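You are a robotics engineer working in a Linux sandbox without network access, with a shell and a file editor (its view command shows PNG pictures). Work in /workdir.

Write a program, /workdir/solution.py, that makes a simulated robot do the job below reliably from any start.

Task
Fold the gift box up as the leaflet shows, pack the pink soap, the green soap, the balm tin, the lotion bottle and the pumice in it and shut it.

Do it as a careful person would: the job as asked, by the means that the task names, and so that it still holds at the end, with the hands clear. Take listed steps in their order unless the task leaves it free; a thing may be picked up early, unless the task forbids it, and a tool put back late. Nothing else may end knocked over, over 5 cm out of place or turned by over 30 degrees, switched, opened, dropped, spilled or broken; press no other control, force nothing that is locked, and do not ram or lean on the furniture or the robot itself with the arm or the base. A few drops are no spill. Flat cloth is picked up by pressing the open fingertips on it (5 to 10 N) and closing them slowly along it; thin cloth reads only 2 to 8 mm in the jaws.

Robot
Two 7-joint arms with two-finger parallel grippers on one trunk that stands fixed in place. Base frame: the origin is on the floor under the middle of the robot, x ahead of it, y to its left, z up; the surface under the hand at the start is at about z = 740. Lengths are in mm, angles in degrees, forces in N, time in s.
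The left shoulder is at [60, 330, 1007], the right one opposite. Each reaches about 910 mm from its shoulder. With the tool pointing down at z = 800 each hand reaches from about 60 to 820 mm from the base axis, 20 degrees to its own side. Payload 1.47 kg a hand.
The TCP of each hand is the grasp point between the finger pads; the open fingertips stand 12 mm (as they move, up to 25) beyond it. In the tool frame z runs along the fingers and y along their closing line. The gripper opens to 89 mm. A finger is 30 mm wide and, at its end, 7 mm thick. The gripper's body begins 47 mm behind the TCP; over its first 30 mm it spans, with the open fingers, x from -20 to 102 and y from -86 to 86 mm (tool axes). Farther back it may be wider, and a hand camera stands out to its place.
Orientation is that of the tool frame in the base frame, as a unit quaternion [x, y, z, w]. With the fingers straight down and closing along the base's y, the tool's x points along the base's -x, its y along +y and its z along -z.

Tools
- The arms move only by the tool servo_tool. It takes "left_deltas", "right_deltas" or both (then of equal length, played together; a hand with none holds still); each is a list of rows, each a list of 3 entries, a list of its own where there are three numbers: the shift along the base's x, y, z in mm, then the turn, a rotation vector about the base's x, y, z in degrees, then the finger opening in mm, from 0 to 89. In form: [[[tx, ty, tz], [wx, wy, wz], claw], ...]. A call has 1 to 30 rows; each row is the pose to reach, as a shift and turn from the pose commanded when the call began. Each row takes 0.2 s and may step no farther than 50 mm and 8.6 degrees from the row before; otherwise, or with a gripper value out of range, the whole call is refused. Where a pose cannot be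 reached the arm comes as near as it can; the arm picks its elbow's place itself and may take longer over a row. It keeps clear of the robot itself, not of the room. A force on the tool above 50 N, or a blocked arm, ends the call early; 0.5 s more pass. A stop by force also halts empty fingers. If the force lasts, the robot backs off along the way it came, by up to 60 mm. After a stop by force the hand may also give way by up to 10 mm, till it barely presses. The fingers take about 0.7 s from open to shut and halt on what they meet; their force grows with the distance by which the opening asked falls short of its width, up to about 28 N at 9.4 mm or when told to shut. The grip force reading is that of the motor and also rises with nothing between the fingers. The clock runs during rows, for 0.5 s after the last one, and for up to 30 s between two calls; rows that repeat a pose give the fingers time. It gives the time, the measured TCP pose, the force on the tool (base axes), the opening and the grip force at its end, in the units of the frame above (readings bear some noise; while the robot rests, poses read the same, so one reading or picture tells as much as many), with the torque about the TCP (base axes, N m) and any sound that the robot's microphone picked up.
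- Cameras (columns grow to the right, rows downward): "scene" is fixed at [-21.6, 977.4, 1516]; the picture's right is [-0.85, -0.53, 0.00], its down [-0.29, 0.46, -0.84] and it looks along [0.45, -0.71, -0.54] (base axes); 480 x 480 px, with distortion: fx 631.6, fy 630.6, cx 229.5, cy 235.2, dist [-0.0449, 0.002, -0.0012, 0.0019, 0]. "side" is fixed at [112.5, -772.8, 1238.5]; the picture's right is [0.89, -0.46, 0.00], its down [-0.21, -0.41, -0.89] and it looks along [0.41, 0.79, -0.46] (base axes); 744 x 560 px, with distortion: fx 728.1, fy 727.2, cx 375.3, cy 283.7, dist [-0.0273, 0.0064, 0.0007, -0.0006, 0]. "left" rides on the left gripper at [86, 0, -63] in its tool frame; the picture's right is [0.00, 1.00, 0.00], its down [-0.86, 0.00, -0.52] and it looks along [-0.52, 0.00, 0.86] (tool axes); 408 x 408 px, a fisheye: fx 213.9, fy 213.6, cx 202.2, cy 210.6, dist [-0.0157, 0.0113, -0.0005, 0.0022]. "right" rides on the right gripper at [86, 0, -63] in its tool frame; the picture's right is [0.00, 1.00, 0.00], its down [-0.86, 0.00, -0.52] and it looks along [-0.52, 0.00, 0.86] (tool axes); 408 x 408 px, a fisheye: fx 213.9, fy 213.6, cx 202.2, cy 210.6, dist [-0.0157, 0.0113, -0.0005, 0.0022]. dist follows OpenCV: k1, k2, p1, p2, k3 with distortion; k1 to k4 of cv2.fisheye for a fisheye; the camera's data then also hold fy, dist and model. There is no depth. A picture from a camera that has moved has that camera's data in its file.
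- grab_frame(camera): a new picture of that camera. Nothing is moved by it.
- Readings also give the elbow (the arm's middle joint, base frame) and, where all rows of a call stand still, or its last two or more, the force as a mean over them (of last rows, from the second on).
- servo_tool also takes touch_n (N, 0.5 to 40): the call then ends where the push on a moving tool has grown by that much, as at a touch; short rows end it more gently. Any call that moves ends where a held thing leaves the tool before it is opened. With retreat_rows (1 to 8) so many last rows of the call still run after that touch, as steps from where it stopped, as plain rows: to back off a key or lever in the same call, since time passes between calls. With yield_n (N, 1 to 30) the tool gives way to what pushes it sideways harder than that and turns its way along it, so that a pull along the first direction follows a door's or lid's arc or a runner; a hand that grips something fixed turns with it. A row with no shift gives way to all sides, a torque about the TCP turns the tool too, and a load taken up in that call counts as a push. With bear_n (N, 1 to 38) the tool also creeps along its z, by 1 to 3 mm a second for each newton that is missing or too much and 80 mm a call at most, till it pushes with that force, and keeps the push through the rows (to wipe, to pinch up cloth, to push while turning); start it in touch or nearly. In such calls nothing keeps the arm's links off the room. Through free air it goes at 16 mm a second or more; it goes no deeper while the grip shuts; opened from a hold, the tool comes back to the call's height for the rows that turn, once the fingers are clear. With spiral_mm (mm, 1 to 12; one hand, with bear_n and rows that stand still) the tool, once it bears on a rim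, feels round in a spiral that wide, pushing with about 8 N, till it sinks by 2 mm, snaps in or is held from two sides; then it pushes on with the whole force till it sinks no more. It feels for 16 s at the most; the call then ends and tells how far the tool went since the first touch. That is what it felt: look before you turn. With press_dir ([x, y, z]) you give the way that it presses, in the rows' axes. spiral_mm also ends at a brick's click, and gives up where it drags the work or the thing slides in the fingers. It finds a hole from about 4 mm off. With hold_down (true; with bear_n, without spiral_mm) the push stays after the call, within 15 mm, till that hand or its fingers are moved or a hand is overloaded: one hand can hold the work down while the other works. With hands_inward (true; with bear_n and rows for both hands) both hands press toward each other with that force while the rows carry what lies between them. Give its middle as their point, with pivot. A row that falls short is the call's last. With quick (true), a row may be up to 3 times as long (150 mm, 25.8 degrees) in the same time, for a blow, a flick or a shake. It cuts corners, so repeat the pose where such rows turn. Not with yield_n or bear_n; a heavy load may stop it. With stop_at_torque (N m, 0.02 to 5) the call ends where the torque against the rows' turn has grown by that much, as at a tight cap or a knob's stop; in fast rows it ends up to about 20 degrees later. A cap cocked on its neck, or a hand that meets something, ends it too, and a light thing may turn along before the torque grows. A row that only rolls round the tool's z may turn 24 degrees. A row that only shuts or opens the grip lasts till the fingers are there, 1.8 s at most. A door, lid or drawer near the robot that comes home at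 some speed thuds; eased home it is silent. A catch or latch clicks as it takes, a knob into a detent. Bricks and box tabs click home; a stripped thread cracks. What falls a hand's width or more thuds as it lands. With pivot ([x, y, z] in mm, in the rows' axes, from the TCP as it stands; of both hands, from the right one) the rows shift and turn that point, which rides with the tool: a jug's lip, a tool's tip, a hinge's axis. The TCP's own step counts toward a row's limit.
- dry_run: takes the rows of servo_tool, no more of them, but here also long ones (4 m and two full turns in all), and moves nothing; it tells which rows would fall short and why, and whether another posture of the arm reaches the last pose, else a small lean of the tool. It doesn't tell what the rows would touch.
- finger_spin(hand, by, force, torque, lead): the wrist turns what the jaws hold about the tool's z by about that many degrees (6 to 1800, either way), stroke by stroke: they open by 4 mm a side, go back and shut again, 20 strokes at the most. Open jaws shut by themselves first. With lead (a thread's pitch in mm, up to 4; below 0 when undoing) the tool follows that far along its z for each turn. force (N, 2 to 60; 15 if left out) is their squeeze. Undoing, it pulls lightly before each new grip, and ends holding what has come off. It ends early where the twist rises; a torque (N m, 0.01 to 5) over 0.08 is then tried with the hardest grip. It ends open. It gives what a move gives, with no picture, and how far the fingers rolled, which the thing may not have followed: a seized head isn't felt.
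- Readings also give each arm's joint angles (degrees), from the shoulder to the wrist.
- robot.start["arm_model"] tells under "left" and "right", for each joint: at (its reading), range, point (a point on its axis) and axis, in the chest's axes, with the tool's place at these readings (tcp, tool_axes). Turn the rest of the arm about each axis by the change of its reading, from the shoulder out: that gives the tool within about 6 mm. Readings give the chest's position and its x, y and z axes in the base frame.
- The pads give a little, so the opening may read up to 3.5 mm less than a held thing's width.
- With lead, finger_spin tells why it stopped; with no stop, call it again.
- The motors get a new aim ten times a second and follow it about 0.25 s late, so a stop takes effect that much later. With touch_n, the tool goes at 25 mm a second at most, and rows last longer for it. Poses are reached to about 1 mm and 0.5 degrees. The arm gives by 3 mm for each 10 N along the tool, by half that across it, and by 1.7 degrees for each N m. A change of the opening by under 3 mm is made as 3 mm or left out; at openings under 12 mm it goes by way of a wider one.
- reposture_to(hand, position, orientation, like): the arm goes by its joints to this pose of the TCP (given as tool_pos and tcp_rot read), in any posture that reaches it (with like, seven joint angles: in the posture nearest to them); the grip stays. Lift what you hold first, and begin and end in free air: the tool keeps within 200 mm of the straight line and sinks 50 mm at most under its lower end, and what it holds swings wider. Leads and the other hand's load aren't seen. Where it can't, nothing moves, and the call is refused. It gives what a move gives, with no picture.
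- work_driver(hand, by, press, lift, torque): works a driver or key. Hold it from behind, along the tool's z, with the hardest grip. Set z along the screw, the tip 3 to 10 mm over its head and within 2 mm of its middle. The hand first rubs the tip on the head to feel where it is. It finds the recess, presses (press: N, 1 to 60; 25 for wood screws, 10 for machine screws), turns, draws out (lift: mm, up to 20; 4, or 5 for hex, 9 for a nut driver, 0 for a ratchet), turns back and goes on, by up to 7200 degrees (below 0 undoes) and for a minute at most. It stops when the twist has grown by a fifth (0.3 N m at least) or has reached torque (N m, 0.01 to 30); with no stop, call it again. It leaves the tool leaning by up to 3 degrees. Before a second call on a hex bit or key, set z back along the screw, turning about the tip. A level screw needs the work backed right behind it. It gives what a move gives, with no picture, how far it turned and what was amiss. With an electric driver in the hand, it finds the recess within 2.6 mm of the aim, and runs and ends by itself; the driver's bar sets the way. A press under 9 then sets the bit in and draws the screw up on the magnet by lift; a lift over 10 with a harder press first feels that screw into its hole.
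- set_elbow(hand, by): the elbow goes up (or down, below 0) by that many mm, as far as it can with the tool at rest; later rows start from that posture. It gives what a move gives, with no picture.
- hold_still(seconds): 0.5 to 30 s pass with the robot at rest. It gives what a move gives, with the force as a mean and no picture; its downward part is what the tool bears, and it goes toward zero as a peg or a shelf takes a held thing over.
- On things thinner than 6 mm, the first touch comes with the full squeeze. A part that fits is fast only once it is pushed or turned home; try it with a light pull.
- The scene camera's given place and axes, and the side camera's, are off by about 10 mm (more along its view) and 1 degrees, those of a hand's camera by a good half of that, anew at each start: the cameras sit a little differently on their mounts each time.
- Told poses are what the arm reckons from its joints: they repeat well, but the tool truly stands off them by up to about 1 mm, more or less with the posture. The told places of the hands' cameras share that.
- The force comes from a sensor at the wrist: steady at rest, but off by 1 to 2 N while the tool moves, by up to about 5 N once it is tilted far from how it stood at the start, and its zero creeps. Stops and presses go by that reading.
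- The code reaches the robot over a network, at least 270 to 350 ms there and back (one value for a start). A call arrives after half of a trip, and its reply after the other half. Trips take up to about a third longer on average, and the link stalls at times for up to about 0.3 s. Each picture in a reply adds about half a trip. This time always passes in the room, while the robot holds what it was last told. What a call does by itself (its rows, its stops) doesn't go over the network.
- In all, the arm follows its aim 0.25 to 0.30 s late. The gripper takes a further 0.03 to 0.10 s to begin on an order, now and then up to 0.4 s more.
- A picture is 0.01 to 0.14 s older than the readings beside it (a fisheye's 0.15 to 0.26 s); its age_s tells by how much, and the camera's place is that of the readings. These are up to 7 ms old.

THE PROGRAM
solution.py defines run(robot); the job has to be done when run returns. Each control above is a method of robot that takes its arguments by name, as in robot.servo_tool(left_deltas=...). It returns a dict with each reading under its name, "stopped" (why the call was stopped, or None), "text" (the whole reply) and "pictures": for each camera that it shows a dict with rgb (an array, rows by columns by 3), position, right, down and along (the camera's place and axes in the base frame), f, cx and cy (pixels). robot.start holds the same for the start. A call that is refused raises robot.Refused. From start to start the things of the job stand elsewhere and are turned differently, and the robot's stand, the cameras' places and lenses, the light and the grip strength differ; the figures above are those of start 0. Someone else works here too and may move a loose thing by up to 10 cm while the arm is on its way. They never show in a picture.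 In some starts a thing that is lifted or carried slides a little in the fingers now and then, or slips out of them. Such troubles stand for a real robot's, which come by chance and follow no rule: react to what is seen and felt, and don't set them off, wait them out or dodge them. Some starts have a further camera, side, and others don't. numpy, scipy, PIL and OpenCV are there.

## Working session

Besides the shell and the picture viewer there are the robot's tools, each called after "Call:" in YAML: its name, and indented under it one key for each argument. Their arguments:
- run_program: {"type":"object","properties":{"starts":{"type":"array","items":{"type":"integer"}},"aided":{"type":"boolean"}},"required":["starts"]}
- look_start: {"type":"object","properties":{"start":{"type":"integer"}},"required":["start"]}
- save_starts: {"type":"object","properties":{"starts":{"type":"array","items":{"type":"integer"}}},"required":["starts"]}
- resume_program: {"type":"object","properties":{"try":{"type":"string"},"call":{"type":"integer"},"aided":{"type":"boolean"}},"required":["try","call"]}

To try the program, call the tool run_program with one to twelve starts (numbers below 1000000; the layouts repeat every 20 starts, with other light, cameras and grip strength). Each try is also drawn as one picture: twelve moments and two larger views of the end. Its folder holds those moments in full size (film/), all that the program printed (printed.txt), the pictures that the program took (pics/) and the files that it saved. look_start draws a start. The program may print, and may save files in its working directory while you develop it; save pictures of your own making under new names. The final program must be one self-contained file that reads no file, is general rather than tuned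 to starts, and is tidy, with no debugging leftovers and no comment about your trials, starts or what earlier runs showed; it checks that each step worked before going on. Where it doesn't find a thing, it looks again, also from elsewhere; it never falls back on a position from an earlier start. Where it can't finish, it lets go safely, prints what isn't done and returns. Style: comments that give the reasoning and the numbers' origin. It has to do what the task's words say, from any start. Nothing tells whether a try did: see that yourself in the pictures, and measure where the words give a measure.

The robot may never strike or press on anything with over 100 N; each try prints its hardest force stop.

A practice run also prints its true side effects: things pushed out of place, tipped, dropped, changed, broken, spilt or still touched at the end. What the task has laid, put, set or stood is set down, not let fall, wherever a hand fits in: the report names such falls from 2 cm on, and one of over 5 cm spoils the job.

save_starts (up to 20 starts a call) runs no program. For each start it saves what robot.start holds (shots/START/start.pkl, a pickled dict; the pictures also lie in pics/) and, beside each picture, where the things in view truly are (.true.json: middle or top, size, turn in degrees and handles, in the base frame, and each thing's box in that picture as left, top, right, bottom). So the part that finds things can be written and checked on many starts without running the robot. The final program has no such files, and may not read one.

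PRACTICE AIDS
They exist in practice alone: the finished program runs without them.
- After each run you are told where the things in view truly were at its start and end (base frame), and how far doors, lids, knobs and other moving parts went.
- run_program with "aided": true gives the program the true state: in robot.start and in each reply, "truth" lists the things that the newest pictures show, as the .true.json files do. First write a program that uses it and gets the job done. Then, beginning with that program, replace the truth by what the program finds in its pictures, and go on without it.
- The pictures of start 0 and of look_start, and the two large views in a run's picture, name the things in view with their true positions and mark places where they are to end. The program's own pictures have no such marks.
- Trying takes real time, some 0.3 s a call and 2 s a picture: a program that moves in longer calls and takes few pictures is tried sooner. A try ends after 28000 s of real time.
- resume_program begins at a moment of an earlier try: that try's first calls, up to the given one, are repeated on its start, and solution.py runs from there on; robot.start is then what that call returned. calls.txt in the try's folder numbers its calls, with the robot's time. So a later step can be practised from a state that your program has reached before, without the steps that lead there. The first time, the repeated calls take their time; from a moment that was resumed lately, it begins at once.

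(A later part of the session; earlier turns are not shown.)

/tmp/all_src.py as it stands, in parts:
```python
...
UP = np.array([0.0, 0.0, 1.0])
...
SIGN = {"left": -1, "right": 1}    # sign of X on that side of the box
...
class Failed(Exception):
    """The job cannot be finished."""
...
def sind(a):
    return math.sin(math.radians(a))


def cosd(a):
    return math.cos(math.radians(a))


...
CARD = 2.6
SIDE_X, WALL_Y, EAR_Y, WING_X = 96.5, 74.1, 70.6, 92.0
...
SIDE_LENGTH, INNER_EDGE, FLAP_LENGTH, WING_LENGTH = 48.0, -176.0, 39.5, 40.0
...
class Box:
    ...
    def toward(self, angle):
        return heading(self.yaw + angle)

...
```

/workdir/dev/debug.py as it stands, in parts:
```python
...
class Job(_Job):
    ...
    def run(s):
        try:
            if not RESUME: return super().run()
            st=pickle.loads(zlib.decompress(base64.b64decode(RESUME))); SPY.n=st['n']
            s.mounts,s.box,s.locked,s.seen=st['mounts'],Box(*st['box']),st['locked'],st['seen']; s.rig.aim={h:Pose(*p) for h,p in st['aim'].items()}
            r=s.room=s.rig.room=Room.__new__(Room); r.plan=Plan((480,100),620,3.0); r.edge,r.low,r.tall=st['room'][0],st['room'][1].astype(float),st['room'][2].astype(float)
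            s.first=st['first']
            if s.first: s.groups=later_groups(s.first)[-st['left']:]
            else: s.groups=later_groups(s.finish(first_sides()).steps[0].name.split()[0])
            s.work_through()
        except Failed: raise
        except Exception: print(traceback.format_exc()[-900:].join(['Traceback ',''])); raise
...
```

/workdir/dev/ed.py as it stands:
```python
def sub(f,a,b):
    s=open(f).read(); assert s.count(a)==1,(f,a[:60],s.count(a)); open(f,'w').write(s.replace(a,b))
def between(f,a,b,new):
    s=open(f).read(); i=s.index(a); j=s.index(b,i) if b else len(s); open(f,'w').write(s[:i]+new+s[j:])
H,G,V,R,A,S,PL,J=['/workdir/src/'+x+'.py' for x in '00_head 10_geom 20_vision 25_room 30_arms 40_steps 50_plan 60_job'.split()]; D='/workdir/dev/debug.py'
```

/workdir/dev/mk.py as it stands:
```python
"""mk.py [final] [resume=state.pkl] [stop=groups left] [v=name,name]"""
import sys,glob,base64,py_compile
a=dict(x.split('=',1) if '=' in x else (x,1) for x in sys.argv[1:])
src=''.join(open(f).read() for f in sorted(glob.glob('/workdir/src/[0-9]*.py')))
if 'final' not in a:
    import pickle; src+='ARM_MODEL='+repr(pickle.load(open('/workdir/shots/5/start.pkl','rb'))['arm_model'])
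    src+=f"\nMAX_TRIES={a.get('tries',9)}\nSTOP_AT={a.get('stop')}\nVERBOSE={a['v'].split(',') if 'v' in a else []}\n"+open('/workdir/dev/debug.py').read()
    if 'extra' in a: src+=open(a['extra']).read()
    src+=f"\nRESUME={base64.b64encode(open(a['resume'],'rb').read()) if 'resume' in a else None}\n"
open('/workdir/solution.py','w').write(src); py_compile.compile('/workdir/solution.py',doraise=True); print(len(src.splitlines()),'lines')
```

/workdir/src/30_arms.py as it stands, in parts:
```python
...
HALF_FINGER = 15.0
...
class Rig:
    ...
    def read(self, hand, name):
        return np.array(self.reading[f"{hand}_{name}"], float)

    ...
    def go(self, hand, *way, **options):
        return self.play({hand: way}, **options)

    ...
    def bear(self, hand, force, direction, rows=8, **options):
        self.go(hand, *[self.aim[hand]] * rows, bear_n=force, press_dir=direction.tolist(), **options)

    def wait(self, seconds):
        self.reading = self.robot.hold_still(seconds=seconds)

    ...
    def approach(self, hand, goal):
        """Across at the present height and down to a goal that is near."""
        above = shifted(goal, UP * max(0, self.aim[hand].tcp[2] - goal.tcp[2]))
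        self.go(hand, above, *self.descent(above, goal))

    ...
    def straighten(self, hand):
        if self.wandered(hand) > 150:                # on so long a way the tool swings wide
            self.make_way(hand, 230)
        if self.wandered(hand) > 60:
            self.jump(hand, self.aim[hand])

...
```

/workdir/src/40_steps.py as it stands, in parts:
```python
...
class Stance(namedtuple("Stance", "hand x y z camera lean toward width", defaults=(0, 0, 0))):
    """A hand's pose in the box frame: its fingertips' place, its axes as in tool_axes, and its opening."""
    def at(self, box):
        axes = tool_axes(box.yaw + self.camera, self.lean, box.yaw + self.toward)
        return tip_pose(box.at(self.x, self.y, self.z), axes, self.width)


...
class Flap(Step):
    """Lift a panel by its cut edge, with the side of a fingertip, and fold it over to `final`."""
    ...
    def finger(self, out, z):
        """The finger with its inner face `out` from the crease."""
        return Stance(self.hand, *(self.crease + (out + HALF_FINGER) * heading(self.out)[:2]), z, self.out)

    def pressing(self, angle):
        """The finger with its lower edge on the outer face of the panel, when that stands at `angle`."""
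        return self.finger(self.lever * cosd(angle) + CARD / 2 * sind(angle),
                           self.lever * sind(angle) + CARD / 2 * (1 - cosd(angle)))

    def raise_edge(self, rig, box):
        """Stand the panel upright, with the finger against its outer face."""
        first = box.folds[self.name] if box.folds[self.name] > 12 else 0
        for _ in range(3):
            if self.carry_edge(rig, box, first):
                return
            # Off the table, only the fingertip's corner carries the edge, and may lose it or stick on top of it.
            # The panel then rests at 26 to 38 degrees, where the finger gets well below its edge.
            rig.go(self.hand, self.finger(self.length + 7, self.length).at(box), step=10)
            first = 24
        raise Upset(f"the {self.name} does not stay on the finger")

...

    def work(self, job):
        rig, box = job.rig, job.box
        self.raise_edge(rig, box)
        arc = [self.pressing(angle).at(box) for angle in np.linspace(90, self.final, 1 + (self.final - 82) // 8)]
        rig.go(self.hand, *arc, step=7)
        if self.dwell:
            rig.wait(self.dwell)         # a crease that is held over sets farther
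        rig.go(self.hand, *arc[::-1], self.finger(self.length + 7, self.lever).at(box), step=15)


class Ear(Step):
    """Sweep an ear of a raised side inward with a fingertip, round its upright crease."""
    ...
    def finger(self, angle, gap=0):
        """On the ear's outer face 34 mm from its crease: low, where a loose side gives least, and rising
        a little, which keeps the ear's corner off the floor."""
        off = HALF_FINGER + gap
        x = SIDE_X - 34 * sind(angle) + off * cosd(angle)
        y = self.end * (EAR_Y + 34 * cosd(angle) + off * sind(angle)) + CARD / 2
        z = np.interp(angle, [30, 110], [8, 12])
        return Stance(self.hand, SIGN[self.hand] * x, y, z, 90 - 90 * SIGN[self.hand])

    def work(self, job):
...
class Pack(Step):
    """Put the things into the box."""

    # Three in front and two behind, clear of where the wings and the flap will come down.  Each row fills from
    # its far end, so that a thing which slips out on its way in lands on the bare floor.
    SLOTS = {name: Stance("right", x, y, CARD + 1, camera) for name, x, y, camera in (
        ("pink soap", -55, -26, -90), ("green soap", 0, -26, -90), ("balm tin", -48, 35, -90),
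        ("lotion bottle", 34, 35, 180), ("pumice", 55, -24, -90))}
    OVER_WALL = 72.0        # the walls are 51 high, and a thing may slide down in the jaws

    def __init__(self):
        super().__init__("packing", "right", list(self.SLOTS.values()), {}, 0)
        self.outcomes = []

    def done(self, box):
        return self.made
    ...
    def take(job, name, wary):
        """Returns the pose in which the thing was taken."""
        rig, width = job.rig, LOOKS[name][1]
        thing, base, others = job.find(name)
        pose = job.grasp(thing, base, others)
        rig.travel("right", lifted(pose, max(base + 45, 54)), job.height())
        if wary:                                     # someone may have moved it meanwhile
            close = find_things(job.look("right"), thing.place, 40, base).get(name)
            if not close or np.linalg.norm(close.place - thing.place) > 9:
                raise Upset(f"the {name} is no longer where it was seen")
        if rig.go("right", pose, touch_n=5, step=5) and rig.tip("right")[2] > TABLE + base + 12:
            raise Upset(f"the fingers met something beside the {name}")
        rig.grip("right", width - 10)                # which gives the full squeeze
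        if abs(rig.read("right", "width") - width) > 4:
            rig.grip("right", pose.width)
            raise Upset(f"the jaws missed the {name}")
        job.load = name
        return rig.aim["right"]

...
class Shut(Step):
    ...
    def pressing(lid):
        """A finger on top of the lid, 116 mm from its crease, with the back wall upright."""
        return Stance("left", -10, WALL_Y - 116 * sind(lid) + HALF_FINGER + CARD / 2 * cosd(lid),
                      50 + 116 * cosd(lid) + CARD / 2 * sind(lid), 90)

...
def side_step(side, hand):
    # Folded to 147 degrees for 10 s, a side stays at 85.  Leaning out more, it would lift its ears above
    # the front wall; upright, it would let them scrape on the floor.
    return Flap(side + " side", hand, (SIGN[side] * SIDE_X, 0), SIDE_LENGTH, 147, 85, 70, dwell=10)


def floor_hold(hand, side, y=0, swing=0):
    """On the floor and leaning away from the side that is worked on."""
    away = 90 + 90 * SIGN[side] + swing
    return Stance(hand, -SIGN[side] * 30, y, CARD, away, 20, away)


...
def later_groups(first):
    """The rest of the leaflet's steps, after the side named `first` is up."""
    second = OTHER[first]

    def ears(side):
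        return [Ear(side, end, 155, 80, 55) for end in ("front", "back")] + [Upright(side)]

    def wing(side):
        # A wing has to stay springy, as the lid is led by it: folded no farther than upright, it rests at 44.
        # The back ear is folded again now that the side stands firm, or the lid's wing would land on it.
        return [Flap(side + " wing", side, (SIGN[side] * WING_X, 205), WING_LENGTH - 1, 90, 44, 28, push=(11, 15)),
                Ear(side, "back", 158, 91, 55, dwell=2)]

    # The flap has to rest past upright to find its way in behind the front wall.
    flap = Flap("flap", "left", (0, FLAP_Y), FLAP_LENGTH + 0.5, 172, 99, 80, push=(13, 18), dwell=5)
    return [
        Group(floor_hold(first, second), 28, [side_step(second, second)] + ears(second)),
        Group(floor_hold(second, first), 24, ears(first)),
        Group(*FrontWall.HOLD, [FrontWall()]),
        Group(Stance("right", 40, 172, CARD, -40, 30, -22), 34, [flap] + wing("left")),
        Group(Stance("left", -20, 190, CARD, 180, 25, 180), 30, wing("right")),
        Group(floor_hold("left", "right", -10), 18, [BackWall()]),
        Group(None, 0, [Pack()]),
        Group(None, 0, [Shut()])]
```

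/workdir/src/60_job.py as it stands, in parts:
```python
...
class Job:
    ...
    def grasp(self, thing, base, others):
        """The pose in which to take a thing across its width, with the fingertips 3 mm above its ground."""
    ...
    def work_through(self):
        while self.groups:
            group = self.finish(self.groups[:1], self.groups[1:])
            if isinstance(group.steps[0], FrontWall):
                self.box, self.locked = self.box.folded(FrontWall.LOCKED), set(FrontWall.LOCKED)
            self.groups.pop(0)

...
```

```bash
cd /workdir; python3 - <<'E'
exec(open('dev/ed.py').read())
between(S,'''        """On the ear's outer face 34 mm from its crease''','''    def work(self, job):
        rig, box = job.rig, job.box
        first = np.clip''','''        """On the ear's outer face 34 mm from its crease.  Only the tip may touch, low down, or the side would
        tilt inward and the ear's corner catch in a crease of the floor; so the finger leans out at first."""
        off, outward = HALF_FINGER + gap, 90 - 90 * SIGN[self.hand]
        x = SIDE_X - 34 * sind(angle) + off * cosd(angle)
        y = self.end * (EAR_Y + 34 * cosd(angle) + off * sind(angle)) + CARD / 2
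        z, lean = np.interp(angle, [30, 110], [8, 12]), np.interp(angle, [40, 90], [12, 0])
        return Stance(self.hand, SIGN[self.hand] * x, y, z, outward, lean, outward)

''')
sub(S,'''        if self.dwell:
            rig.wait(self.dwell)         # a crease that is held over sets farther
''','''        if self.final > 170:
            rig.bear(self.hand, 7, -UP)  # flat; the crease resists with 4 N
        if self.dwell:
            rig.wait(self.dwell)         # a crease that is held over sets farther
''')
sub(S,"push=(13, 18), dwell=5)","push=(13, 18), dwell=3)")
sub(S,'''        pose = job.grasp(thing, base, others)
''','''        pose = job.grasp(thing, base, others)
        rig.straighten("right")
''')
sub(S,'''("pink soap", -55, -26, -90), ("green soap", 0, -26, -90)''','''("pink soap", -55, -23, -90), ("green soap", 0, -23, -90)''')
sub(S,'''("pumice", 55, -24, -90)''','''("pumice", 55, -21, -90)''')
E
cat > dev/x5.py <<'E'
def _ear(self, job):
    rig, box = job.rig, job.box
    first = np.clip(box.folds[self.name] - 35, 0, 45)
    rig.approach(self.hand, self.finger(first, 0 if first else 30).at(box))
    for angle in np.linspace(first, self.final, 14):
        if rig.go(self.hand, self.finger(angle).at(box), touch_n=10): raise Failed('caught')
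    rig.go(self.hand, *[self.finger(angle).at(box) for angle in np.linspace(self.final, 45, 9)], step=10)
Ear.work=_ear
E
ls runs/061_start48/*.pkl; grep -nE "carry_out|step " runs/061_start48/log.txt | head; python3 dev/t_plan.py 10 2>&1 | tail -5
```

```text
runs/061_start48/state_030.pkl
runs/061_start48/state_071.pkl
runs/061_start48/state_111.pkl
runs/061_start48/state_133.pkl
runs/061_start48/state_155.pkl
runs/061_start48/state_177.pkl
26:[30 70s]   carry_out
37:[40 95s]   step left side left
62:[71 159s]   carry_out
66:[80 176s]   step right side right
84:[98 217s]   step right front ear right
93:[111 241s]   carry_out
97:[120 259s]   step right front ear right
106:[133 282s]   carry_out
110:[142 301s]   step right front ear right
119:[155 325s]   carry_out
     2: #0 ->(579,180,-75) l-1 c90 f12  [9]
     3: #0 ->(439,220,-75) l-1 c90 f12  [13]
     4: #0 ->(419,260,-97) l-1 c90 f28  [-4]
     5: #0 ->(439,260,-108) l-1 c90 f1  [-7]
     6: #0 ->(459,160,-86) l-1 c90 f17  [9] [9] 18s
```

```bash
cd /workdir; python3 dev/mk.py resume=runs/061_start48/state_111.pkl stop=4 tries=2 v=all extra=dev/x5.py
```

```text
1742 lines
```

Call:
resume_program:
  try: "061_start48"
  call: 111
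  aided: true

```text
start 48: the program ran to its end; ended at 374 s after 71 calls; force stops 2, the hardest at 50 N; side effects: none; picture: runs/062_start48/film.png
truly, at the start (base frame, mm): gift box middle [421.0, 260.0, 741.0], turned -81.0 degrees; pink soap middle [443.0, -287.0, 759.0], turned 54.0 degrees; gift box inside top [423.0, 260.0, 743.0], turned -81.0 degrees; green soap middle [448.0, -143.0, 759.0], turned 54.0 degrees; balm tin middle [517.0, -192.0, 758.0], turned 54.0 degrees; lotion bottle middle [381.0, -236.0, 759.0], turned 54.0 degrees; pumice middle [319.0, -185.0, 759.0], turned 54.0 degrees; gift box fittings board middle [411.0, -177.0, 744.0], turned 54.0 degrees; gift box right front ear middle [341.0, 126.0, 741.0], turned to -0.0 degrees (shut 90.0, open 0.0); gift box right side middle [440.0, 141.0, 741.0], turned to 0.0 degrees (shut 90.0, open 0.0); gift box front wall middle [324.0, 245.0, 741.0], turned to -0.0 degrees (shut 90.0, open 0.0); gift box wall top middle [297.0, 241.0, 741.0], turned to -0.0 degrees (shut 90.0, open 0.0); gift box right back ear middle [536.0, 156.0, 741.0], turned to 0.0 degrees (shut 90.0, open 0.0); gift box inner wall middle [270.0, 237.0, 741.0], turned to -0.0 degrees (shut 90.0, open 0.0); gift box back wall middle [518.0, 275.0, 741.0], turned to -0.0 degrees (shut 90.0, open 0.0); gift box right lid wing middle [630.0, 181.0, 741.0], turned to 0.0 degrees (shut 90.0, open 0.0)
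truly, at the end (base frame, mm): gift box middle [419.0, 264.0, 741.0], turned -80.0 degrees; pink soap middle [443.0, -287.0, 759.0], turned 54.0 degrees; gift box inside top [420.0, 264.0, 743.0], turned -80.0 degrees; green soap middle [448.0, -143.0, 759.0], turned 54.0 degrees; balm tin middle [517.0, -192.0, 758.0], turned 54.0 degrees; lotion bottle middle [381.0, -236.0, 759.0], turned 54.0 degrees; pumice middle [319.0, -185.0, 759.0], turned 54.0 degrees; gift box right side middle [435.0, 167.0, 766.0], turned to 85.7 degrees (shut 90.0, open 0.0); gift box left back ear middle [498.0, 379.0, 765.0], turned to -0.9 degrees (shut 90.0, open 0.0); gift box left side middle [402.0, 362.0, 765.0], turned to 82.8 degrees (shut 90.0, open 0.0); gift box right back ear middle [532.0, 179.0, 765.0], turned to -9.7 degrees (shut 90.0, open 0.0); gift box right front ear middle [336.0, 154.0, 766.0], turned to 7.8 degrees (shut 90.0, open 0.0); gift box left lid wing middle [592.0, 405.0, 742.0], turned to 0.0 degrees (shut 90.0, open 0.0); gift box left front ear middle [303.0, 346.0, 765.0], turned to -0.9 degrees (shut 90.0, open 0.0); gift box back wall middle [516.0, 280.0, 742.0], turned to 0.0 degrees (shut 90.0, open 0.0); gift box front wall middle [322.0, 248.0, 741.0], turned to -0.0 degrees (shut 90.0, open 0.0)
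truly, parts that move: gift box right front ear turns from 90 (shut) to 0 (open) degrees: -0 at the start, -22.8 to 27.9 on the way, 7.8 at the end; gift box right side turns from 90 (shut) to 0 (open) degrees: 0 at the start, 0 to 144.3 on the way, 85.7 at the end; gift box front wall turns from 90 (shut) to 0 (open) degrees: -0 at the start, -0.4 to -0 on the way, -0 at the end; gift box wall top turns from 90 (shut) to 0 (open) degrees: -0 at the start, -0 to 0.8 on the way, 0.3 at the end; gift box right back ear turns from 90 (shut) to 0 (open) degrees: 0 at the start, -22.8 to 0.1 on the way, -9.7 at the end; gift box inner wall turns from 90 (shut) to 0 (open) degrees: -0 at the start, -0 to 1 on the way, 1 at the end; gift box back wall turns from 90 (shut) to 0 (open) degrees: -0 at the start, -0 to 0.2 on the way, 0 at the end; gift box right lid wing turns from 90 (shut) to 0 (open) degrees: 0 at the start, 0 to 0 on the way, 0 at the end
[139] trying again: stopped in row 7 (left hand): the force on the tool passed its limit a
[170] trying again: stopped in row 7 (left hand): the force on the tool passed its limit a
[180] not done: right side, right front ear, right back ear, left front ear,
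```

```bash
cd /workdir; cut -c1-200 runs/062_start48/log.txt | head -60; sed -n 62,96p runs/061_start48/log.txt | cut -c1-160
```

```text
[111 241s] == group ['right side', 'right front ear', 'right back ear', 'right side']
[111 241s]   spare 10
[111 241s]   carry_out
[112 243s]        l tip [-30.5  -0.7 124.9] F [-0.1 -0.3  0.4] w 0.0 e7  rs=86 ls=83 rbe=-10 rfe=13
[112 243s]   jump left 30 off 151
[114 247s]        l tip [-30.6  -0.4  61.5] F [0.3 0.1 0.4] w 0.0 e128  rs=86 ls=83 rbe=-10 rfe=13
[115 250s]        l tip [-30.   -0.4  16.8] F [0.  0.1 0.5] w 0.0 e118 ['touch_n'] rs=86 ls=83 rbe=-10 rfe=13
[116 252s]        l tip [-30.5  -0.3   8.7] F [-0.2 -0.1  1.4] w 0.0 e119 ['touch_n'] rs=86 ls=83 rbe=-10 rfe=13
[117 254s]        l tip [-30.3  -0.4   8. ] F [ 2.2 -0.5 27.9] w 0.0 e115 ['bear_n'] rs=86 ls=83 rbe=-10 rfe=13
[117 254s]   hold l tip [-30.3  -0.4   8. ] F [ 2.2 -0.5 27.9] w 0.0 e115
[118 256s]        r tip [167.2  -1.3 115.4] F [ 0.3 -0.2  0.6] w 0.0 e3  rs=86 ls=83 rbe=-10 rfe=13
[119 257s]        r tip [167.1  -1.3 115.4] F [0.2 0.1 0.3] w 0.0 e3  rs=86 ls=83 rbe=-10 rfe=13
[120 257s]   see1 221/232 box [419.8 263.3] -81.2 err [-4.2  1.4] -0.2 ls=80/83 rs=88/86 rfe=8/13
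[120 257s]   step right side right
[121 260s]        r tip [166.2  -0.9  42.4] F [0.3 0.1 0.2] w 0.0 e5  rs=86 ls=83 rbe=-10 rfe=13
[123 267s]        r tip [110.5  -0.3  42.8] F [1.9 0.8 0.2] w 0.0 e3  rs=98 ls=83 rbe=-10 rfe=13
[124 268s]        r tip [112.6  -1.4  36.2] F [ 0.8 -0.   0. ] w 0.0 e4 ['touch_n'] rs=96 ls=83 rbe=-10 rfe=13
[125 270s]        r tip [166.6  -0.6  48.5] F [ 0.3  0.3 -0.3] w 0.0 e5  rs=86 ls=83 rbe=-10 rfe=13
[126 272s]        r tip [166.9  -1.   13.7] F [0.  0.7 0.4] w 0.0 e5  rs=86 ls=83 rbe=-10 rfe=13
[127 274s]        r tip [151.6  -0.   14.2] F [0.  0.3 0.3] w 0.0 e5  rs=86 ls=83 rbe=-10 rfe=13
[128 276s]        r tip [149.2  -0.8  19.1] F [ 0.2  0.1 -0.2] w 0.0 e5  rs=86 ls=83 rbe=-10 rfe=13
[129 277s]        r tip [137.9  -0.5  28.6] F [0.4 0.2 0. ] w 0.0 e5  rs=86 ls=83 rbe=-10 rfe=13
[130 279s]        r tip [126.5  -0.3  36.9] F [0.3 0.3 0.2] w 0.0 e4  rs=86 ls=83 rbe=-10 rfe=13
[131 280s]        r tip [113.4  -0.6  36.1] F [1.5 0.9 0.4] w 0.0 e4 ['touch_n'] rs=94 ls=83 rbe=-10 rfe=13
[132 282s]        r tip [166.8  -0.8  48.3] F [-0.1  0.6 -0.3] w 0.0 e5  rs=86 ls=83 rbe=-10 rfe=13
[133 284s]        r tip [166.3  -0.6  13.7] F [0.1 0.3 0.4] w 0.0 e6  rs=86 ls=83 rbe=-10 rfe=13
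[134 286s]        r tip [151.5  -0.4  14. ] F [0.3 0.5 0.3] w 0.0 e6  rs=86 ls=83 rbe=-10 rfe=13
[135 288s]        r tip [149.   -0.8  17.9] F [-0.   0.4  0. ] w 0.0 e6  rs=86 ls=83 rbe=-10 rfe=13
[136 289s]        r tip [137.6  -0.8  27.8] F [-0.   0.4  0. ] w 0.0 e6  rs=86 ls=83 rbe=-10 rfe=13
[137 291s]        r tip [126.2  -0.8  36.6] F [0.3 0.4 0.1] w 0.0 e5  rs=86 ls=83 rbe=-10 rfe=13
[138 292s]        r tip [112.7  -0.4  36.1] F [1.3 0.8 0.7] w 0.0 e5 ['touch_n'] rs=96 ls=83 rbe=-10 rfe=13
   ~[139] stopped in row 7 (left hand): the force on the tool passed its limit at 50 N (the readings are from after the stop); the commanded pose is now the mea []
trying again: stopped in row 7 (left hand): the force on the tool passed its limit at 50 N (the readings are from after the stop); the commanded pose is now the measured one
[139 294s]   at upset l tip [-30.3  -1.2   8.4] F [ 1.  -1.4  4.8] w 0.0 e112 | r tip [98.4  1.8 34.8] F [1.4 1.  1.2] w 0.0 e5
[148 308s]   jump left 0 off 127
[149 311s]   see2 546/553 box [419.4 263.9] -81.2 err [-1.6  1.7] -0.2 ls=80/83 rs=88/86 rfe=8/8
[149 311s]   spare 8
[149 311s]   carry_out
[150 314s]   jump left 30 off 151
[155 326s]   hold l tip [-30.1  -0.2   8. ] F [ 1.4 -0.6 27.6] w 0.0 e118
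[158 329s]   see1 220/232 box [419.7 266.2] -81.1 err [-4.1  1.4] -0.1 ls=80/83 rs=88/86 rfe=8/8
[158 329s]   step right side right
[159 331s]        r tip [166.8  -1.2  41.6] F [0.  0.3 0.4] w 0.0 e7  rs=86 ls=83 rbe=-10 rfe=8
[161 338s]        r tip [109.7  -0.8  41.4] F [1.3 0.4 1. ] w 0.0 e5  rs=100 ls=83 rbe=-10 rfe=8
[162 339s]        r tip [113.6  -1.5  35. ] F [0.8 0.3 0.5] w 0.0 e5 ['touch_n'] rs=95 ls=83 rbe=-10 rfe=8
[163 341s]        r tip [167.   -1.   47.4] F [0.2 0.8 0.4] w 0.0 e7  rs=86 ls=83 rbe=-10 rfe=8
[164 343s]        r tip [166.8  -1.3  13. ] F [0.3 0.4 0.2] w 0.0 e7  rs=86 ls=83 rbe=-10 rfe=8
[165 345s]        r tip [151.3  -1.2  12.9] F [0.2 0.3 0.2] w 0.0 e7  rs=86 ls=83 rbe=-10 rfe=8
[166 347s]        r tip [149.   -0.9  17.8] F [0.2 0.3 0.2] w 0.0 e7  rs=86 ls=83 rbe=-10 rfe=8
[167 348s]        r tip [138.3  -1.1  27.4] F [0.2 0.2 0.2] w 0.0 e7  rs=86 ls=83 rbe=-10 rfe=8
[168 350s]        r tip [126.7  -1.7  36.2] F [0.2 0.7 0.2] w 0.0 e6  rs=86 ls=83 rbe=-10 rfe=8
[169 351s]        r tip [113.8  -1.3  35.3] F [1.6 0.4 0.4] w 0.0 e6 ['touch_n'] rs=94 ls=83 rbe=-10 rfe=8
   ~[170] stopped in row 7 (left hand): the force on the tool passed its limit at 50 N (the readings are from after the stop); the commanded pose is now the mea []
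trying again: stopped in row 7 (left hand): the force on the tool passed its limit at 50 N (the readings are from after the stop); the commanded pose is now the measured one
[170 353s]   at upset l tip [-28.7  -0.6   8.6] F [ 0.3 -2.3  4.9] w 0.0 e117 | r tip [99.5  1.5 33.2] F [1.3 0.7 1.3] w 0.0 e6
[179 368s]   jump left 0 off 133
[180 371s]   see2 548/553 box [419.6 265.5] -81.2 err [-1.4  0.8] -1.2 ls=79/83 rs=88/86 rfe=8/8
[180 371s]   spare 6
[180 371s]   carry_out
not done: right side, right front ear, right back ear, left front ear, left back ear, left side, front wall, flap, left wing, right wing, back wall, packing, lid (dev: tries)
[71 159s]   carry_out
[72 162s]   jump left 30 off 142
[77 174s]   hold l tip [-30.3  -0.3   7.9] F [ 0.9 -1.3 28.2] w 0.0 e119
[80 176s]   see1 214/214 box [422.4 260.6] -81.5 err [-3.3  2. ] -0.5 ls=80/83
[80 176s]   step right side right
[81 179s]        r tip [166.4  -0.4   8.5] F [0.1 0.2 0.3] w 0.0 e3  ls=83
[82 181s]        r tip [166.5  -0.4   3.1] F [0.  0.1 0.2] w 0.0 e3 ['touch_n'] ls=83
[83 183s]        r tip [161.8   0.9   3.3] F [10.4 -2.7  5.9] w 0.0 e4  ls=83
[84 184s]        r tip [161.7   1.    3.3] F [13.8 -3.7  7.1] w 0.0 e3  ls=83
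[85 185s]        r tip [161.4   1.1   3.4] F [14.8 -3.4  7.5] w 0.0 e4  ls=83
[86 187s]        r tip [161.3   1.2   3.5] F [12.5 -0.9  2.2] w 0.0 e3  ls=83
[87 188s]        r tip [161.    1.3   6.7] F [11.3  0.  -0.7] w 0.0 e4  rs=4 ls=83
[88 190s]        r tip [159.4   1.4  12.9] F [12.7  0.7 -1.2] w 0.0 e3  rs=11 ls=83
[89 191s]        r tip [155.5   1.8  22.7] F [16.2 -0.8  1.6] w 0.0 e3  rs=24 ls=83
[90 192s]        r tip [144.7   2.1  38.4] F [14.5 -2.8  8.6] w 0.0 e3  rs=47 ls=83
[91 194s]        r tip [128.7   2.   49. ] F [ 7.1 -0.3  8. ] w 0.0 e4  rs=70 ls=83
[92 196s]        r tip [114.7   0.7  35.6] F [ 3.1 -0.4  0.7] w 0.0 e3 ['touch_n'] rs=88 ls=83
[93 198s]        r tip [88.   0.5 25.1] F [11.5 -5.2 10.5] w 0.0 e3  rfe=-10 rs=140 rbe=-10 ls=83
[95 213s]        r tip [166.5  -0.2  34.1] F [0.  0.1 0.2] w 0.0 e5  rfe=-10 rs=86 rbe=-10 ls=83
[96 216s]        r tip [ 141.2 -102.8  115.1] F [0.  0.2 0.1] w 0.0 e1  rfe=-10 rs=86 rbe=-10 ls=83
[97 217s]        r tip [ 141.2 -102.8  115. ] F [0.2 0.1 0. ] w 0.0 e1  rfe=-10 rs=86 rbe=-10 ls=83
[98 217s]   see1 181/201 box [422.7 262.8] -81.1 err [-2.7  1.1] -0.1 ls=80/83 rs=85/86
[98 217s]   step right front ear right
[99 219s]        r tip [ 141.5 -102.1    7.6] F [0.6 0.  0.1] w 0.0 e2  rfe=-10 rs=86 rbe=-10 ls=83
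[100 222s]        r tip [  99.6 -106.9    8.1] F [ 1.1 -0.5  1. ] w 0.0 e2 ['touch_n'] rfe=27 rs=94 rbe=-10 ls=83
[101 224s]        r tip [  98.3 -106.4    8. ] F [14.  -1.1  5.2] w 0.0 e5  rfe=28 rs=95 rbe=-10 ls=83
trying again: the right front ear caught on something
[101 224s]   at upset l tip [-28.9  -0.7   8.1] F [-4.2 -0.5 27.5] w 0.0 e118 | r tip [  98.3 -106.4    8. ] F [14.  -1.1  5.2] w 0.0 e5
[110 238s]   jump left 0 off 128
[111 241s]   see2 545/552 box [419.5 261.3] -81.3 err [-2.2  0.8] -0.3 ls=80/83 rs=88/86 rfe=8/13
[111 241s]   spare 3
[111 241s]   carry_out
[112 244s]   jump left 30 off 151
[117 255s]   hold l tip [-30.6   0.7   8.2] F [ 1.7 -0.2 27.5] w 0.0 e120
[120 259s]   see1 179/186 box [419.9 262.3] -81.1 err [-3.2  1.4] -0.1 ls=80/83 rs=88/86 rfe=8/13
```

```bash
cd /workdir; for r in runs/061_* runs/056_*; do grep -E "(r|l) tip \[ *-?(8[0-9]|9[0-3])\.[0-9]* +-?[0-9.]+ +2[0-9]\.[0-9]* *\].*(rs|ls)=1[34][0-9]" $r/log.txt | sed -E 's/^\[[^]]*\] +//' | cut -c1-110; done | sed -E 's/w 0.0 e[0-9]+//' | awk '{print}' | sort -t= -k2 | head -40
```

```text
l tip [-85.8   1.6  25.7] F [-3.8 -1.4  6.5]   rfe=-1 rs=81 lfe=-3 ls=136 lbe=-3
l tip [-86.1   0.7  24.7] F [-5.9 -4.2 10.1]   rfe=-1 rs=82 rbe=-1 lbe=-7 ls=139 lfe=-7
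r tip [88.   0.5 25.1] F [11.5 -5.2 10.5]   rfe=-10 rs=140 rbe=-10 ls=83
l tip [-85.1   0.2  25.9] F [-3.1 -1.1  6.4]   lfe=-2 ls=135 lbe=-2
r tip [87.2  0.6 27.7] F [ 4.2 -2.2  4.8]   rfe=-2 rs=136 rbe=-2
l tip [-85.1   0.7  24.5] F [-5.3  0.2  6.9]   lfe=-3 ls=136 lbe=-3
r tip [87.3  0.3 26.1] F [ 4.3 -3.2  6. ]   rfe=-3 rs=136 ls=82 rbe=-3
r tip [86.9  1.  25.1] F [ 5.2 -4.6  8.8]   rfe=-4 rs=137 lfe=-1 ls=82 lbe=-1 rbe=-4
r tip [84.7  0.7 26.5] F [ 4.3 -3.   6.7]   rfe=-4 rs=137 rbe=-4
r tip [88.1  0.6 25.3] F [ 6.9 -3.6  5.6]   rfe=-4 rs=137 rbe=-4
r tip [86.7  0.5 25.1] F [ 6.9 -2.9  6.7]   rfe=-5 lfe=-1 rs=138 ls=80 rbe=-5 lbe=-1
l tip [-83.8   0.9  24.5] F [-6.3 -1.   8.8]   lfe=-5 ls=138 lbe=-5
l tip [-82.2   1.5  26.2] F [-5.3  0.1  7.5]   lbe=-5 ls=138 lfe=-5
l tip [-86.4   0.8  26.1] F [-7.  -1.6  7.5]   lbe=-5 ls=138 lfe=-5
l tip [-87.2   0.5  26.7] F [-4.3 -2.   7.2]   ls=136 lfe=-3 lbe=-3
l tip [-87.8   0.9  26.6] F [-4.3 -2.   6.9]   ls=136 lfe=-3 lbe=-3
r tip [85.6  1.2 26.5] F [ 3.5 -3.2  6.3]   rs=136 rfe=-3 rbe=-3
r tip [85.7  0.6 25.5] F [ 5.2 -1.6  6.3]   rs=136 rfe=-3 rbe=-3 ls=82 lfe=-1 lbe=-1
l tip [-84.1   1.2  25. ] F [-5.1 -1.3  7.5]   ls=137 lbe=-4 lfe=-4
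l tip [-84.7   0.6  26.3] F [-4.5 -2.   7.9]   ls=137 lbe=-4 lfe=-4
l tip [-86.2   0.4  25.9] F [-4.1 -1.5  7.6]   ls=137 lbe=-4 lfe=-4
r tip [87.1  0.7 24.9] F [ 6.2 -4.   6.1]   rs=137 rbe=-3 rfe=-3 ls=82
l tip [-85.3   1.   25.2] F [-5.8 -1.8  8.3]   ls=138 lbe=-6 lfe=-6
r tip [84.7  0.4 24.7] F [ 5.9 -3.   8.4]   rs=138 rbe=-5 ls=82 rfe=-5
r tip [84.6  0.7 24.9] F [ 5.7 -3.1  7.4]   rs=138 rbe=-5 rfe=-5 ls=84 lbe=-2 lfe=-3
r tip [87.5  0.4 25.1] F [ 7.9 -3.8  6.4]   rs=138 rfe=-5 rbe=-5 ls=82
r tip [87.5  1.4 26. ] F [ 7.6 -3.6  9.3]   rs=139 rbe=-7 ls=83 rfe=-7
l tip [-84.9   1.3  25.1] F [-7.3 -3.  10. ]   ls=140 lbe=-8 lfe=-8
r tip [85.6  1.  24.2] F [ 8.7 -1.9  9.2]   rs=140 rfe=-9 rbe=-9 ls=82
l tip [-85.8   0.8  24.8] F [-5.8 -1.9  7.7]   rs=82 ls=138 rfe=-1 lfe=-5 rbe=-1 lbe=-5
l tip [-85.8   1.3  25.6] F [-7.1 -2.7  7.6]   rs=82 rbe=-1 lbe=-6 ls=138 lfe=-6
r tip [88.1  0.5 24.9] F [ 8.6 -3.7  7. ]   ls=83 rbe=-6 rs=138 rfe=-6
```

```bash
cd /workdir; python3 - <<'E'
exec(open('dev/ed.py').read())
between(S,'''        if self.final > 170:''','''        rig.go(self.hand, *arc[::-1]''','''        if self.dwell:
            # A crease that is held over sets farther.  It resists with 4 N; 9 N take the panel as far as it goes.
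            rig.bear(self.hand, 9, UP * cosd(self.final) - box.toward(self.out) * sind(self.final))
            rig.wait(self.dwell)
''')
sub(S,'''        first = box.folds[self.name] if box.folds[self.name] > 12 else 0
''','''        first = box.folds[self.name] if box.folds[self.name] > 12 else 0
        if first > 65:                               # from an earlier go
            rig.approach(self.hand, self.finger(self.length, self.lever).at(box))
            rig.go(self.hand, self.pressing(90).at(box), step=5)
            return
''')
between(S,'''    # Folded to 147 degrees for 10 s''','''

def floor_hold''','''    # A side goes over until its ears meet the floor, at 137 degrees, and then stays at 83.  Leaning out
    # more, it would lift its ears above the front wall.
    return Flap(side + " side", hand, (SIGN[side] * SIDE_X, 0), SIDE_LENGTH, 140, 83, 70, dwell=8)
''')
sub(D,'''            s.work_through()
''','''            for step in s.groups[0].steps[:1]: step.made=type(step) is Flap and s.box.folds[step.name]>=step.least
            s.work_through()
''')
E
python3 dev/mk.py resume=runs/061_start48/state_111.pkl stop=3 tries=2 v=all extra=dev/x5.py
```

```text
1747 lines
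```

Call:
resume_program:
  try: "061_start48"
  call: 111
  aided: true

```text
start 48: the program ran to its end; ended at 869 s after 349 calls; force stops 0; side effects: none; picture: runs/063_start48/film.png
truly, at the start (base frame, mm): gift box middle [421.0, 260.0, 741.0], turned -81.0 degrees; pink soap middle [443.0, -287.0, 759.0], turned 54.0 degrees; gift box inside top [423.0, 260.0, 743.0], turned -81.0 degrees; green soap middle [448.0, -143.0, 759.0], turned 54.0 degrees; balm tin middle [517.0, -192.0, 758.0], turned 54.0 degrees; lotion bottle middle [381.0, -236.0, 759.0], turned 54.0 degrees; pumice middle [319.0, -185.0, 759.0], turned 54.0 degrees; gift box fittings board middle [411.0, -177.0, 744.0], turned 54.0 degrees; gift box right front ear middle [341.0, 126.0, 741.0], turned to -0.0 degrees (shut 90.0, open 0.0); gift box right side middle [440.0, 141.0, 741.0], turned to 0.0 degrees (shut 90.0, open 0.0); gift box front wall middle [324.0, 245.0, 741.0], turned to -0.0 degrees (shut 90.0, open 0.0); gift box wall top middle [297.0, 241.0, 741.0], turned to -0.0 degrees (shut 90.0, open 0.0); gift box right back ear middle [536.0, 156.0, 741.0], turned to 0.0 degrees (shut 90.0, open 0.0); gift box inner wall middle [270.0, 237.0, 741.0], turned to -0.0 degrees (shut 90.0, open 0.0); gift box back wall middle [518.0, 275.0, 741.0], turned to -0.0 degrees (shut 90.0, open 0.0); gift box right lid wing middle [630.0, 181.0, 741.0], turned to 0.0 degrees (shut 90.0, open 0.0)
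truly, at the end (base frame, mm): gift box middle [359.0, 176.0, 742.0], turned -84.0 degrees; pink soap middle [443.0, -287.0, 759.0], turned 54.0 degrees; gift box inside top [361.0, 176.0, 743.0], turned -84.0 degrees; green soap middle [448.0, -143.0, 759.0], turned 54.0 degrees; balm tin middle [517.0, -192.0, 758.0], turned 54.0 degrees; lotion bottle middle [381.0, -236.0, 759.0], turned 54.0 degrees; pumice middle [319.0, -185.0, 759.0], turned 54.0 degrees; gift box right side middle [369.0, 80.0, 766.0], turned to 88.8 degrees (shut 90.0, open 0.0); gift box right back ear middle [438.0, 114.0, 766.0], turned to 86.6 degrees (shut 90.0, open 0.0); gift box right front ear middle [295.0, 102.0, 766.0], turned to 89.6 degrees (shut 90.0, open 0.0); gift box wall top middle [288.0, 169.0, 790.0], turned to 81.0 degrees (shut 90.0, open 0.0); gift box inner wall middle [292.0, 169.0, 767.0], turned to 98.0 degrees (shut 90.0, open 0.0); gift box front wall middle [285.0, 169.0, 766.0], turned to 89.5 degrees (shut 90.0, open 0.0); gift box back wall middle [457.0, 186.0, 742.0], turned to -0.0 degrees (shut 90.0, open 0.0); gift box right lid wing middle [563.0, 92.0, 755.0], turned to 46.2 degrees (shut 90.0, open 0.0); gift box left back ear middle [422.0, 253.0, 766.0], turned to 90.3 degrees (shut 90.0, open 0.0)
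truly, parts that move: gift box right front ear turns from 90 (shut) to 0 (open) degrees: -0 at the start, -0 to 154.8 on the way, 89.6 at the end; gift box right side turns from 90 (shut) to 0 (open) degrees: 0 at the start, 0 to 91.8 on the way, 88.8 at the end; gift box front wall turns from 90 (shut) to 0 (open) degrees: -0 at the start, -0 to 90.7 on the way, 89.5 at the end; gift box wall top turns from 90 (shut) to 0 (open) degrees: -0 at the start, -0 to 82.4 on the way, 81 at the end; gift box right back ear turns from 90 (shut) to 0 (open) degrees: 0 at the start, -9.8 to 157.9 on the way, 86.6 at the end; gift box inner wall turns from 90 (shut) to 0 (open) degrees: -0 at the start, -0 to 124.9 on the way, 98 at the end; gift box back wall turns from 90 (shut) to 0 (open) degrees: -0 at the start, -0.2 to 0.3 on the way, -0 at the end; gift box right lid wing turns from 90 (shut) to 0 (open) degrees: 0 at the start, 0 to 87.7 on the way, 46.2 at the end
[458] not done: back wall, packing, lid (dev stop)
```

```bash
cd /workdir; cut -c1-170 runs/063_start48/log.txt | grep -vE "jump|hold" | sed -n 8,75p; sed -n '/step flap/,/step left wing/p' runs/063_start48/log.txt | tail -9 | cut -c1-150; grep -E "step (left|right) back ear" -A16 runs/063_start48/log.txt | tail -36 | cut -c1-150
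```

```text
[117 254s]        l tip [-30.8   0.1   8. ] F [ 1.6 -1.9 32.3] w 0.0 e115 ['bear_n'] rs=86 ls=83 rbe=-10 rfe=13
[118 257s]        r tip [ 141.4 -103.4  115.4] F [-0.1  0.1  0.3] w 0.0 e3  rs=86 ls=83 rbe=-10 rfe=13
[119 258s]        r tip [ 141.4 -103.4  115.4] F [-0.1  0.2  0.3] w 0.0 e3  rs=86 ls=83 rbe=-10 rfe=13
[120 258s]   see1 186/192 box [419.6 262.4] -81.2 err [-3.2  1.1] -0.2 ls=80/83 rs=88/86 rfe=8/13
[121 261s]        r tip [ 141.7 -103.5    8.5] F [ 0.3 -0.   0. ] w 0.0 e8  rs=86 ls=83 rbe=-10 rfe=13
[122 263s]        r tip [ 111.4 -103.4    8.2] F [-0.1  0.3  0. ] w 0.0 e8 ['touch_n'] rs=86 ls=83 rbe=-10 rfe=13
[123 264s]        r tip [ 104.2 -105.9    8.1] F [ 0.6 -0.1  0.1] w 0.0 e7 ['touch_n'] rs=86 ls=83 rbe=-10 rfe=22
[124 266s]        r tip [  96.5 -106.3    8.4] F [ 1.1 -0.3  0.3] w 0.0 e7 ['touch_n'] rs=86 ls=83 rbe=-10 rfe=33
[125 267s]        r tip [  88.5 -105.7    9. ] F [ 1.2 -0.5 -0.1] w 0.0 e6 ['touch_n'] rs=86 ls=83 rbe=-10 rfe=44
[126 268s]        r tip [  81.5 -103.5    9.3] F [ 1.5 -0.5  0.5] w 0.0 e3 ['touch_n'] rs=88 ls=83 rbe=-10 rfe=53
[127 269s]        r tip [ 73.7 -99.4  10.6] F [ 0.4 -0.4  0.2] w 0.0 e2 ['touch_n'] rs=89 ls=83 rbe=-10 rfe=66
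[128 270s]        r tip [ 69.1 -94.5  10.6] F [ 0.6 -0.4  0.5] w 0.0 e4 ['touch_n'] rs=90 ls=83 rbe=-10 rfe=76
[129 272s]        r tip [ 63.6 -88.5  11.1] F [-0.  -0.7  0.4] w 0.0 e6 ['touch_n'] rs=89 ls=83 rbe=-10 rfe=86
[130 273s]        r tip [ 60.8 -81.5  11.4] F [ 0.7 -0.6  0. ] w 0.0 e8 ['touch_n'] rs=89 ls=83 rbe=-10 rfe=97
[131 274s]        r tip [ 59.  -73.3  12.6] F [-0.6 -0.6  0.4] w 0.0 e8 ['touch_n'] rs=88 ls=83 rbe=-10 rfe=110
[132 275s]        r tip [ 59.1 -66.   12.1] F [ 0.2 -0.7  0.4] w 0.0 e8 ['touch_n'] rs=87 ls=83 rbe=-10 rfe=120
[133 277s]        r tip [ 60.8 -59.1  12.3] F [-0.5 -0.4  2.1] w 0.0 e8 ['touch_n'] rs=85 ls=83 rbe=-10 rfe=130
[134 279s]        r tip [ 63.9 -51.8  12.6] F [-0.2 -0.5  0. ] w 0.0 e9 ['touch_n'] rs=83 ls=83 rbe=-10 rfe=142
[135 280s]        r tip [ 68.  -44.6  12.1] F [-0.7  0.1  0.2] w 0.0 e8 ['touch_n'] rs=82 ls=83 rbe=-10 rfe=155
[136 284s]        r tip [  82.2 -104.7    9.4] F [0.3 0.4 0.1] w 0.0 e3  rs=80 ls=83 rbe=-10 rfe=83
[137 287s]        r tip [140.4 105.2 115.2] F [0.4 0.3 0.5] w 0.0 e7  rs=80 ls=83 rbe=-10 rfe=83
[138 289s]        r tip [140.8 104.9 115.3] F [-0.1  0.1  0.3] w 0.0 e7  rs=80 ls=83 rbe=-10 rfe=83
[139 289s]   see1 231/254 box [420.9 264.3] -81.1 err [-4.   2.5] -0.1 ls=80/83 rs=88/80 rfe=80/83
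[140 292s]        r tip [141.  106.    8.8] F [0.1 0.2 0.6] w 0.0 e6  rs=80 ls=83 rbe=-10 rfe=83
[141 294s]        r tip [111.4 105.5   8.7] F [1.2 0.2 0.2] w 0.0 e6 ['touch_n'] rs=80 ls=83 rbe=10 rfe=83
[142 295s]        r tip [104.6 107.6   8.5] F [1.6 0.  0.2] w 0.0 e6 ['touch_n'] rs=80 ls=83 rbe=21 rfe=83
[143 296s]        r tip [ 96.1 108.    8.3] F [1.1 0.4 0.4] w 0.0 e6 ['touch_n'] rs=84 ls=83 rbe=32 rfe=83
[144 298s]        r tip [ 88.8 107.4   9. ] F [0.8 1.7 1.1] w 0.0 e5 ['touch_n'] rs=86 ls=83 rbe=41 rfe=83
[145 300s]        r tip [ 81.5 105.8   9.3] F [0.8 0.7 0.2] w 0.0 e7 ['touch_n'] rs=89 ls=83 rbe=49 rfe=83
[146 301s]        r tip [ 74.4 102.4   9.5] F [0.1 1.3 0.3] w 0.0 e9 ['touch_n'] rs=89 ls=83 rbe=60 rfe=83
[147 303s]        r tip [68.8 97.3 10.6] F [0.8 0.9 0.5] w 0.0 e9 ['touch_n'] rs=88 ls=83 rbe=71 rfe=83
[148 304s]        r tip [64.2 90.5 11.1] F [0.2 1.6 0.3] w 0.0 e11 ['touch_n'] rs=88 ls=83 rbe=81 rfe=83
[149 306s]        r tip [60.4 83.2 10.9] F [0.3 1.4 0.9] w 0.0 e9 ['touch_n'] rs=89 ls=83 rbe=91 rfe=83
[150 307s]        r tip [59.6 75.6 12. ] F [0.6 1.3 0.1] w 0.0 e8 ['touch_n'] rs=87 ls=83 rbe=104 rfe=83
[151 308s]        r tip [59.  68.  12.3] F [-0.2  1.2  1. ] w 0.0 e10 ['touch_n'] rs=86 ls=83 rbe=115 rfe=83
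[152 309s]        r tip [60.5 60.4 12.3] F [-0.   1.2  0.2] w 0.0 e12 ['touch_n'] rs=86 ls=83 rbe=126 rfe=83
[153 310s]        r tip [63.6 52.7 11.9] F [-0.5  0.7  0.1] w 0.0 e12 ['touch_n'] rs=85 ls=83 rbe=139 rfe=83
[154 312s]        r tip [67.6 46.5 12.1] F [-0.5  0.7  0.2] w 0.0 e14 ['touch_n'] rs=82 ls=83 rbe=151 rfe=83
[155 315s]        r tip [ 82.5 105.6   9.3] F [-0.5  0.4  1.3] w 0.0 e8  rs=80 ls=83 rbe=79 rfe=83
[156 317s]        r tip [135.3  -0.2 115.3] F [-0.   0.5  0.5] w 0.0 e12  rs=80 ls=83 rbe=79 rfe=83
[157 318s]        r tip [135.3  -0.1 114.9] F [0.1 0.3 0.2] w 0.0 e12  rs=80 ls=83 rbe=79 rfe=83
[158 318s]   see1 240/240 box [420.  263.3] -81.0 err [-3.1  1.5] -0.0 ls=80/83 rs=88/80 rfe=80/83 rbe=80/79
[158 318s]   step right side right
[159 321s]        r tip [135.   -0.5   6.7] F [0.3 0.5 0.4] w 0.0 e15  rs=80 ls=83 rbe=79 rfe=83
[160 324s]        r tip [115.3  -0.6   6.7] F [0.7 0.4 0.5] w 0.0 e14 ['touch_n'] rs=92 ls=83 rbe=79 rfe=83
[161 325s]        r tip [135.3  -0.1   7.4] F [0.2 0.6 0.4] w 0.0 e13  rs=86 ls=83 rbe=79 rfe=83
[171 340s]   see2 549/550 box [417.4 261.5] -81.2 err [-1.4  0.6] -1.2 ls=80/83 rs=89/86 rfe=81/83 rbe=81/79
[171 340s] == group ['left front ear', 'left back ear', 'left side']
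[171 340s]   spare 29
[171 340s]   carry_out
[180 359s]   see1 219/219 box [418.7 260.6] -81.3 err [1.5 0.5] -1.3 ls=80/83 rs=89/86 rfe=81/83 rbe=81/79
[199 387s]   see1 241/241 box [418.7 263.1] -81.1 err [-1.   0.9] -1.1 ls=80/77 lfe=80/84 rs=89/86 rfe=81/83 rbe=81/79
[218 414s]   see1 247/247 box [418.6 261.8] -81.1 err [0.3 0.6] -1.1 ls=80/79 lfe=80/83 lbe=80/82 rs=90/86 rfe=81/83 rbe=81/79
[218 414s]   step left side left
[219 417s]        l tip [-135.7   -0.8    7.8] F [ 0.4 -0.1  0.6] w 0.0 e1  rs=86 lbe=82 ls=79 rbe=79 rfe=83 lfe=83
[220 420s]        l tip [-112.6   -0.1    7.4] F [-5.2  1.2  0.5] w 0.0 e1 ['touch_n'] rs=86 lbe=82 ls=92 rbe=79 rfe=83 lfe=83
[221 421s]        l tip [-135.5   -0.1    6.8] F [0.4 0.1 0.5] w 0.0 e1  rs=86 lbe=82 ls=84 rbe=79 rfe=83 lfe=83
[231 436s]   see2 532/533 box [417.8 260.8] -81.0 err [-1.7  1.1] -1.0 ls=80/84 lfe=88/83 lbe=80/82 rs=90/86 rfe=81/83 rbe=81/79
[231 436s] == group ['front wall']
[231 436s]   spare -26
[234 448s]    grip 0 l tip [-101.9    0.4   21.7] F [-0.   0.4  0.5] w 2.9 e2
[236 454s]    grip 34 l tip [-54.5  -7.5  22. ] F [-0.1  0.4  0.4] w 33.9 e1
[244 465s]   see2 536/537 box [424.8 222.1] -75.7 err [-1.8  1.3] -0.7 ls=80/84 lfe=87/83 lbe=80/82 rs=90/86 rfe=82/83 rbe=82/79
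[244 465s]   carry_out
[254 490s]   see1 139/139 box [427.7 219.7] -75.8 err [1.2 3.5] -0.8 ls=81/84 lfe=87/83 lbe=80/82 rs=89/86 rfe=82/83 rbe=82/79
[254 490s]   step front wall right
[254 490s]   step inner wall right
[255 493s]        r tip [   0.2 -198.5    8.7] F [0.6 0.2 0.3] w 0.0 e82  rs=86 lbe=82 ls=84 rbe=79 rfe=83 lfe=83
[348 680s]        l tip [  0.4 290.1  30.1] F [1.2 3.2 0.5] w 0.0 e29  lbe=82 rbe=79 fl=65
[349 682s]        l tip [  0.5 279.   32.2] F [0.5 3.3 1.7] w 0.0 e28 ['touch_n'] lbe=82 rbe=79 fl=82
[350 685s]        l tip [  0.8 247.8   9.1] F [0.5 0.3 4.3] w 0.0 e30  lbe=82 rbe=79 fl=167
[351 688s]        l tip [  1.2 247.3   6.7] F [-0.5 -1.3  9.8] w 0.0 e30 ['bear_n'] lbe=82 rbe=79 fl=172
[353 696s]        l tip [ -1.5 321.3  23.9] F [ 0.2 -0.2  0.5] w 0.0 e27  lbe=82 rbe=79 fl=102
[354 699s]        l tip [-154.   203.4  109.5] F [ 0.3 -0.2  0.5] w 0.0 e5  lbe=82 rbe=79 fl=102
[355 700s]        l tip [-153.5  204.4  110. ] F [ 0.3 -0.3  0.7] w 0.0 e6  lbe=82 rbe=79 fl=102
[356 700s]   see1 213/225 box [361.9 181.2] -85.1 err [-2.4 -1.9] -1.1 fl=99/102 lbe=80/82 rbe=82/79
[356 700s]   step left wing left
```

```bash
cd /workdir; python3 - <<'E'
exec(open('dev/ed.py').read())
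sub(S,"172, 99, 80, push=(13, 18), dwell=3)","172, 102, 80, push=(13, 18), dwell=8)")
sub(S,'Ear(side, "back", 158, 91, 55, dwell=2)','Ear(side, "back", 160, 92, 55, dwell=2)')
E
python3 dev/mk.py v=all tries=4
```

```text
1739 lines
```

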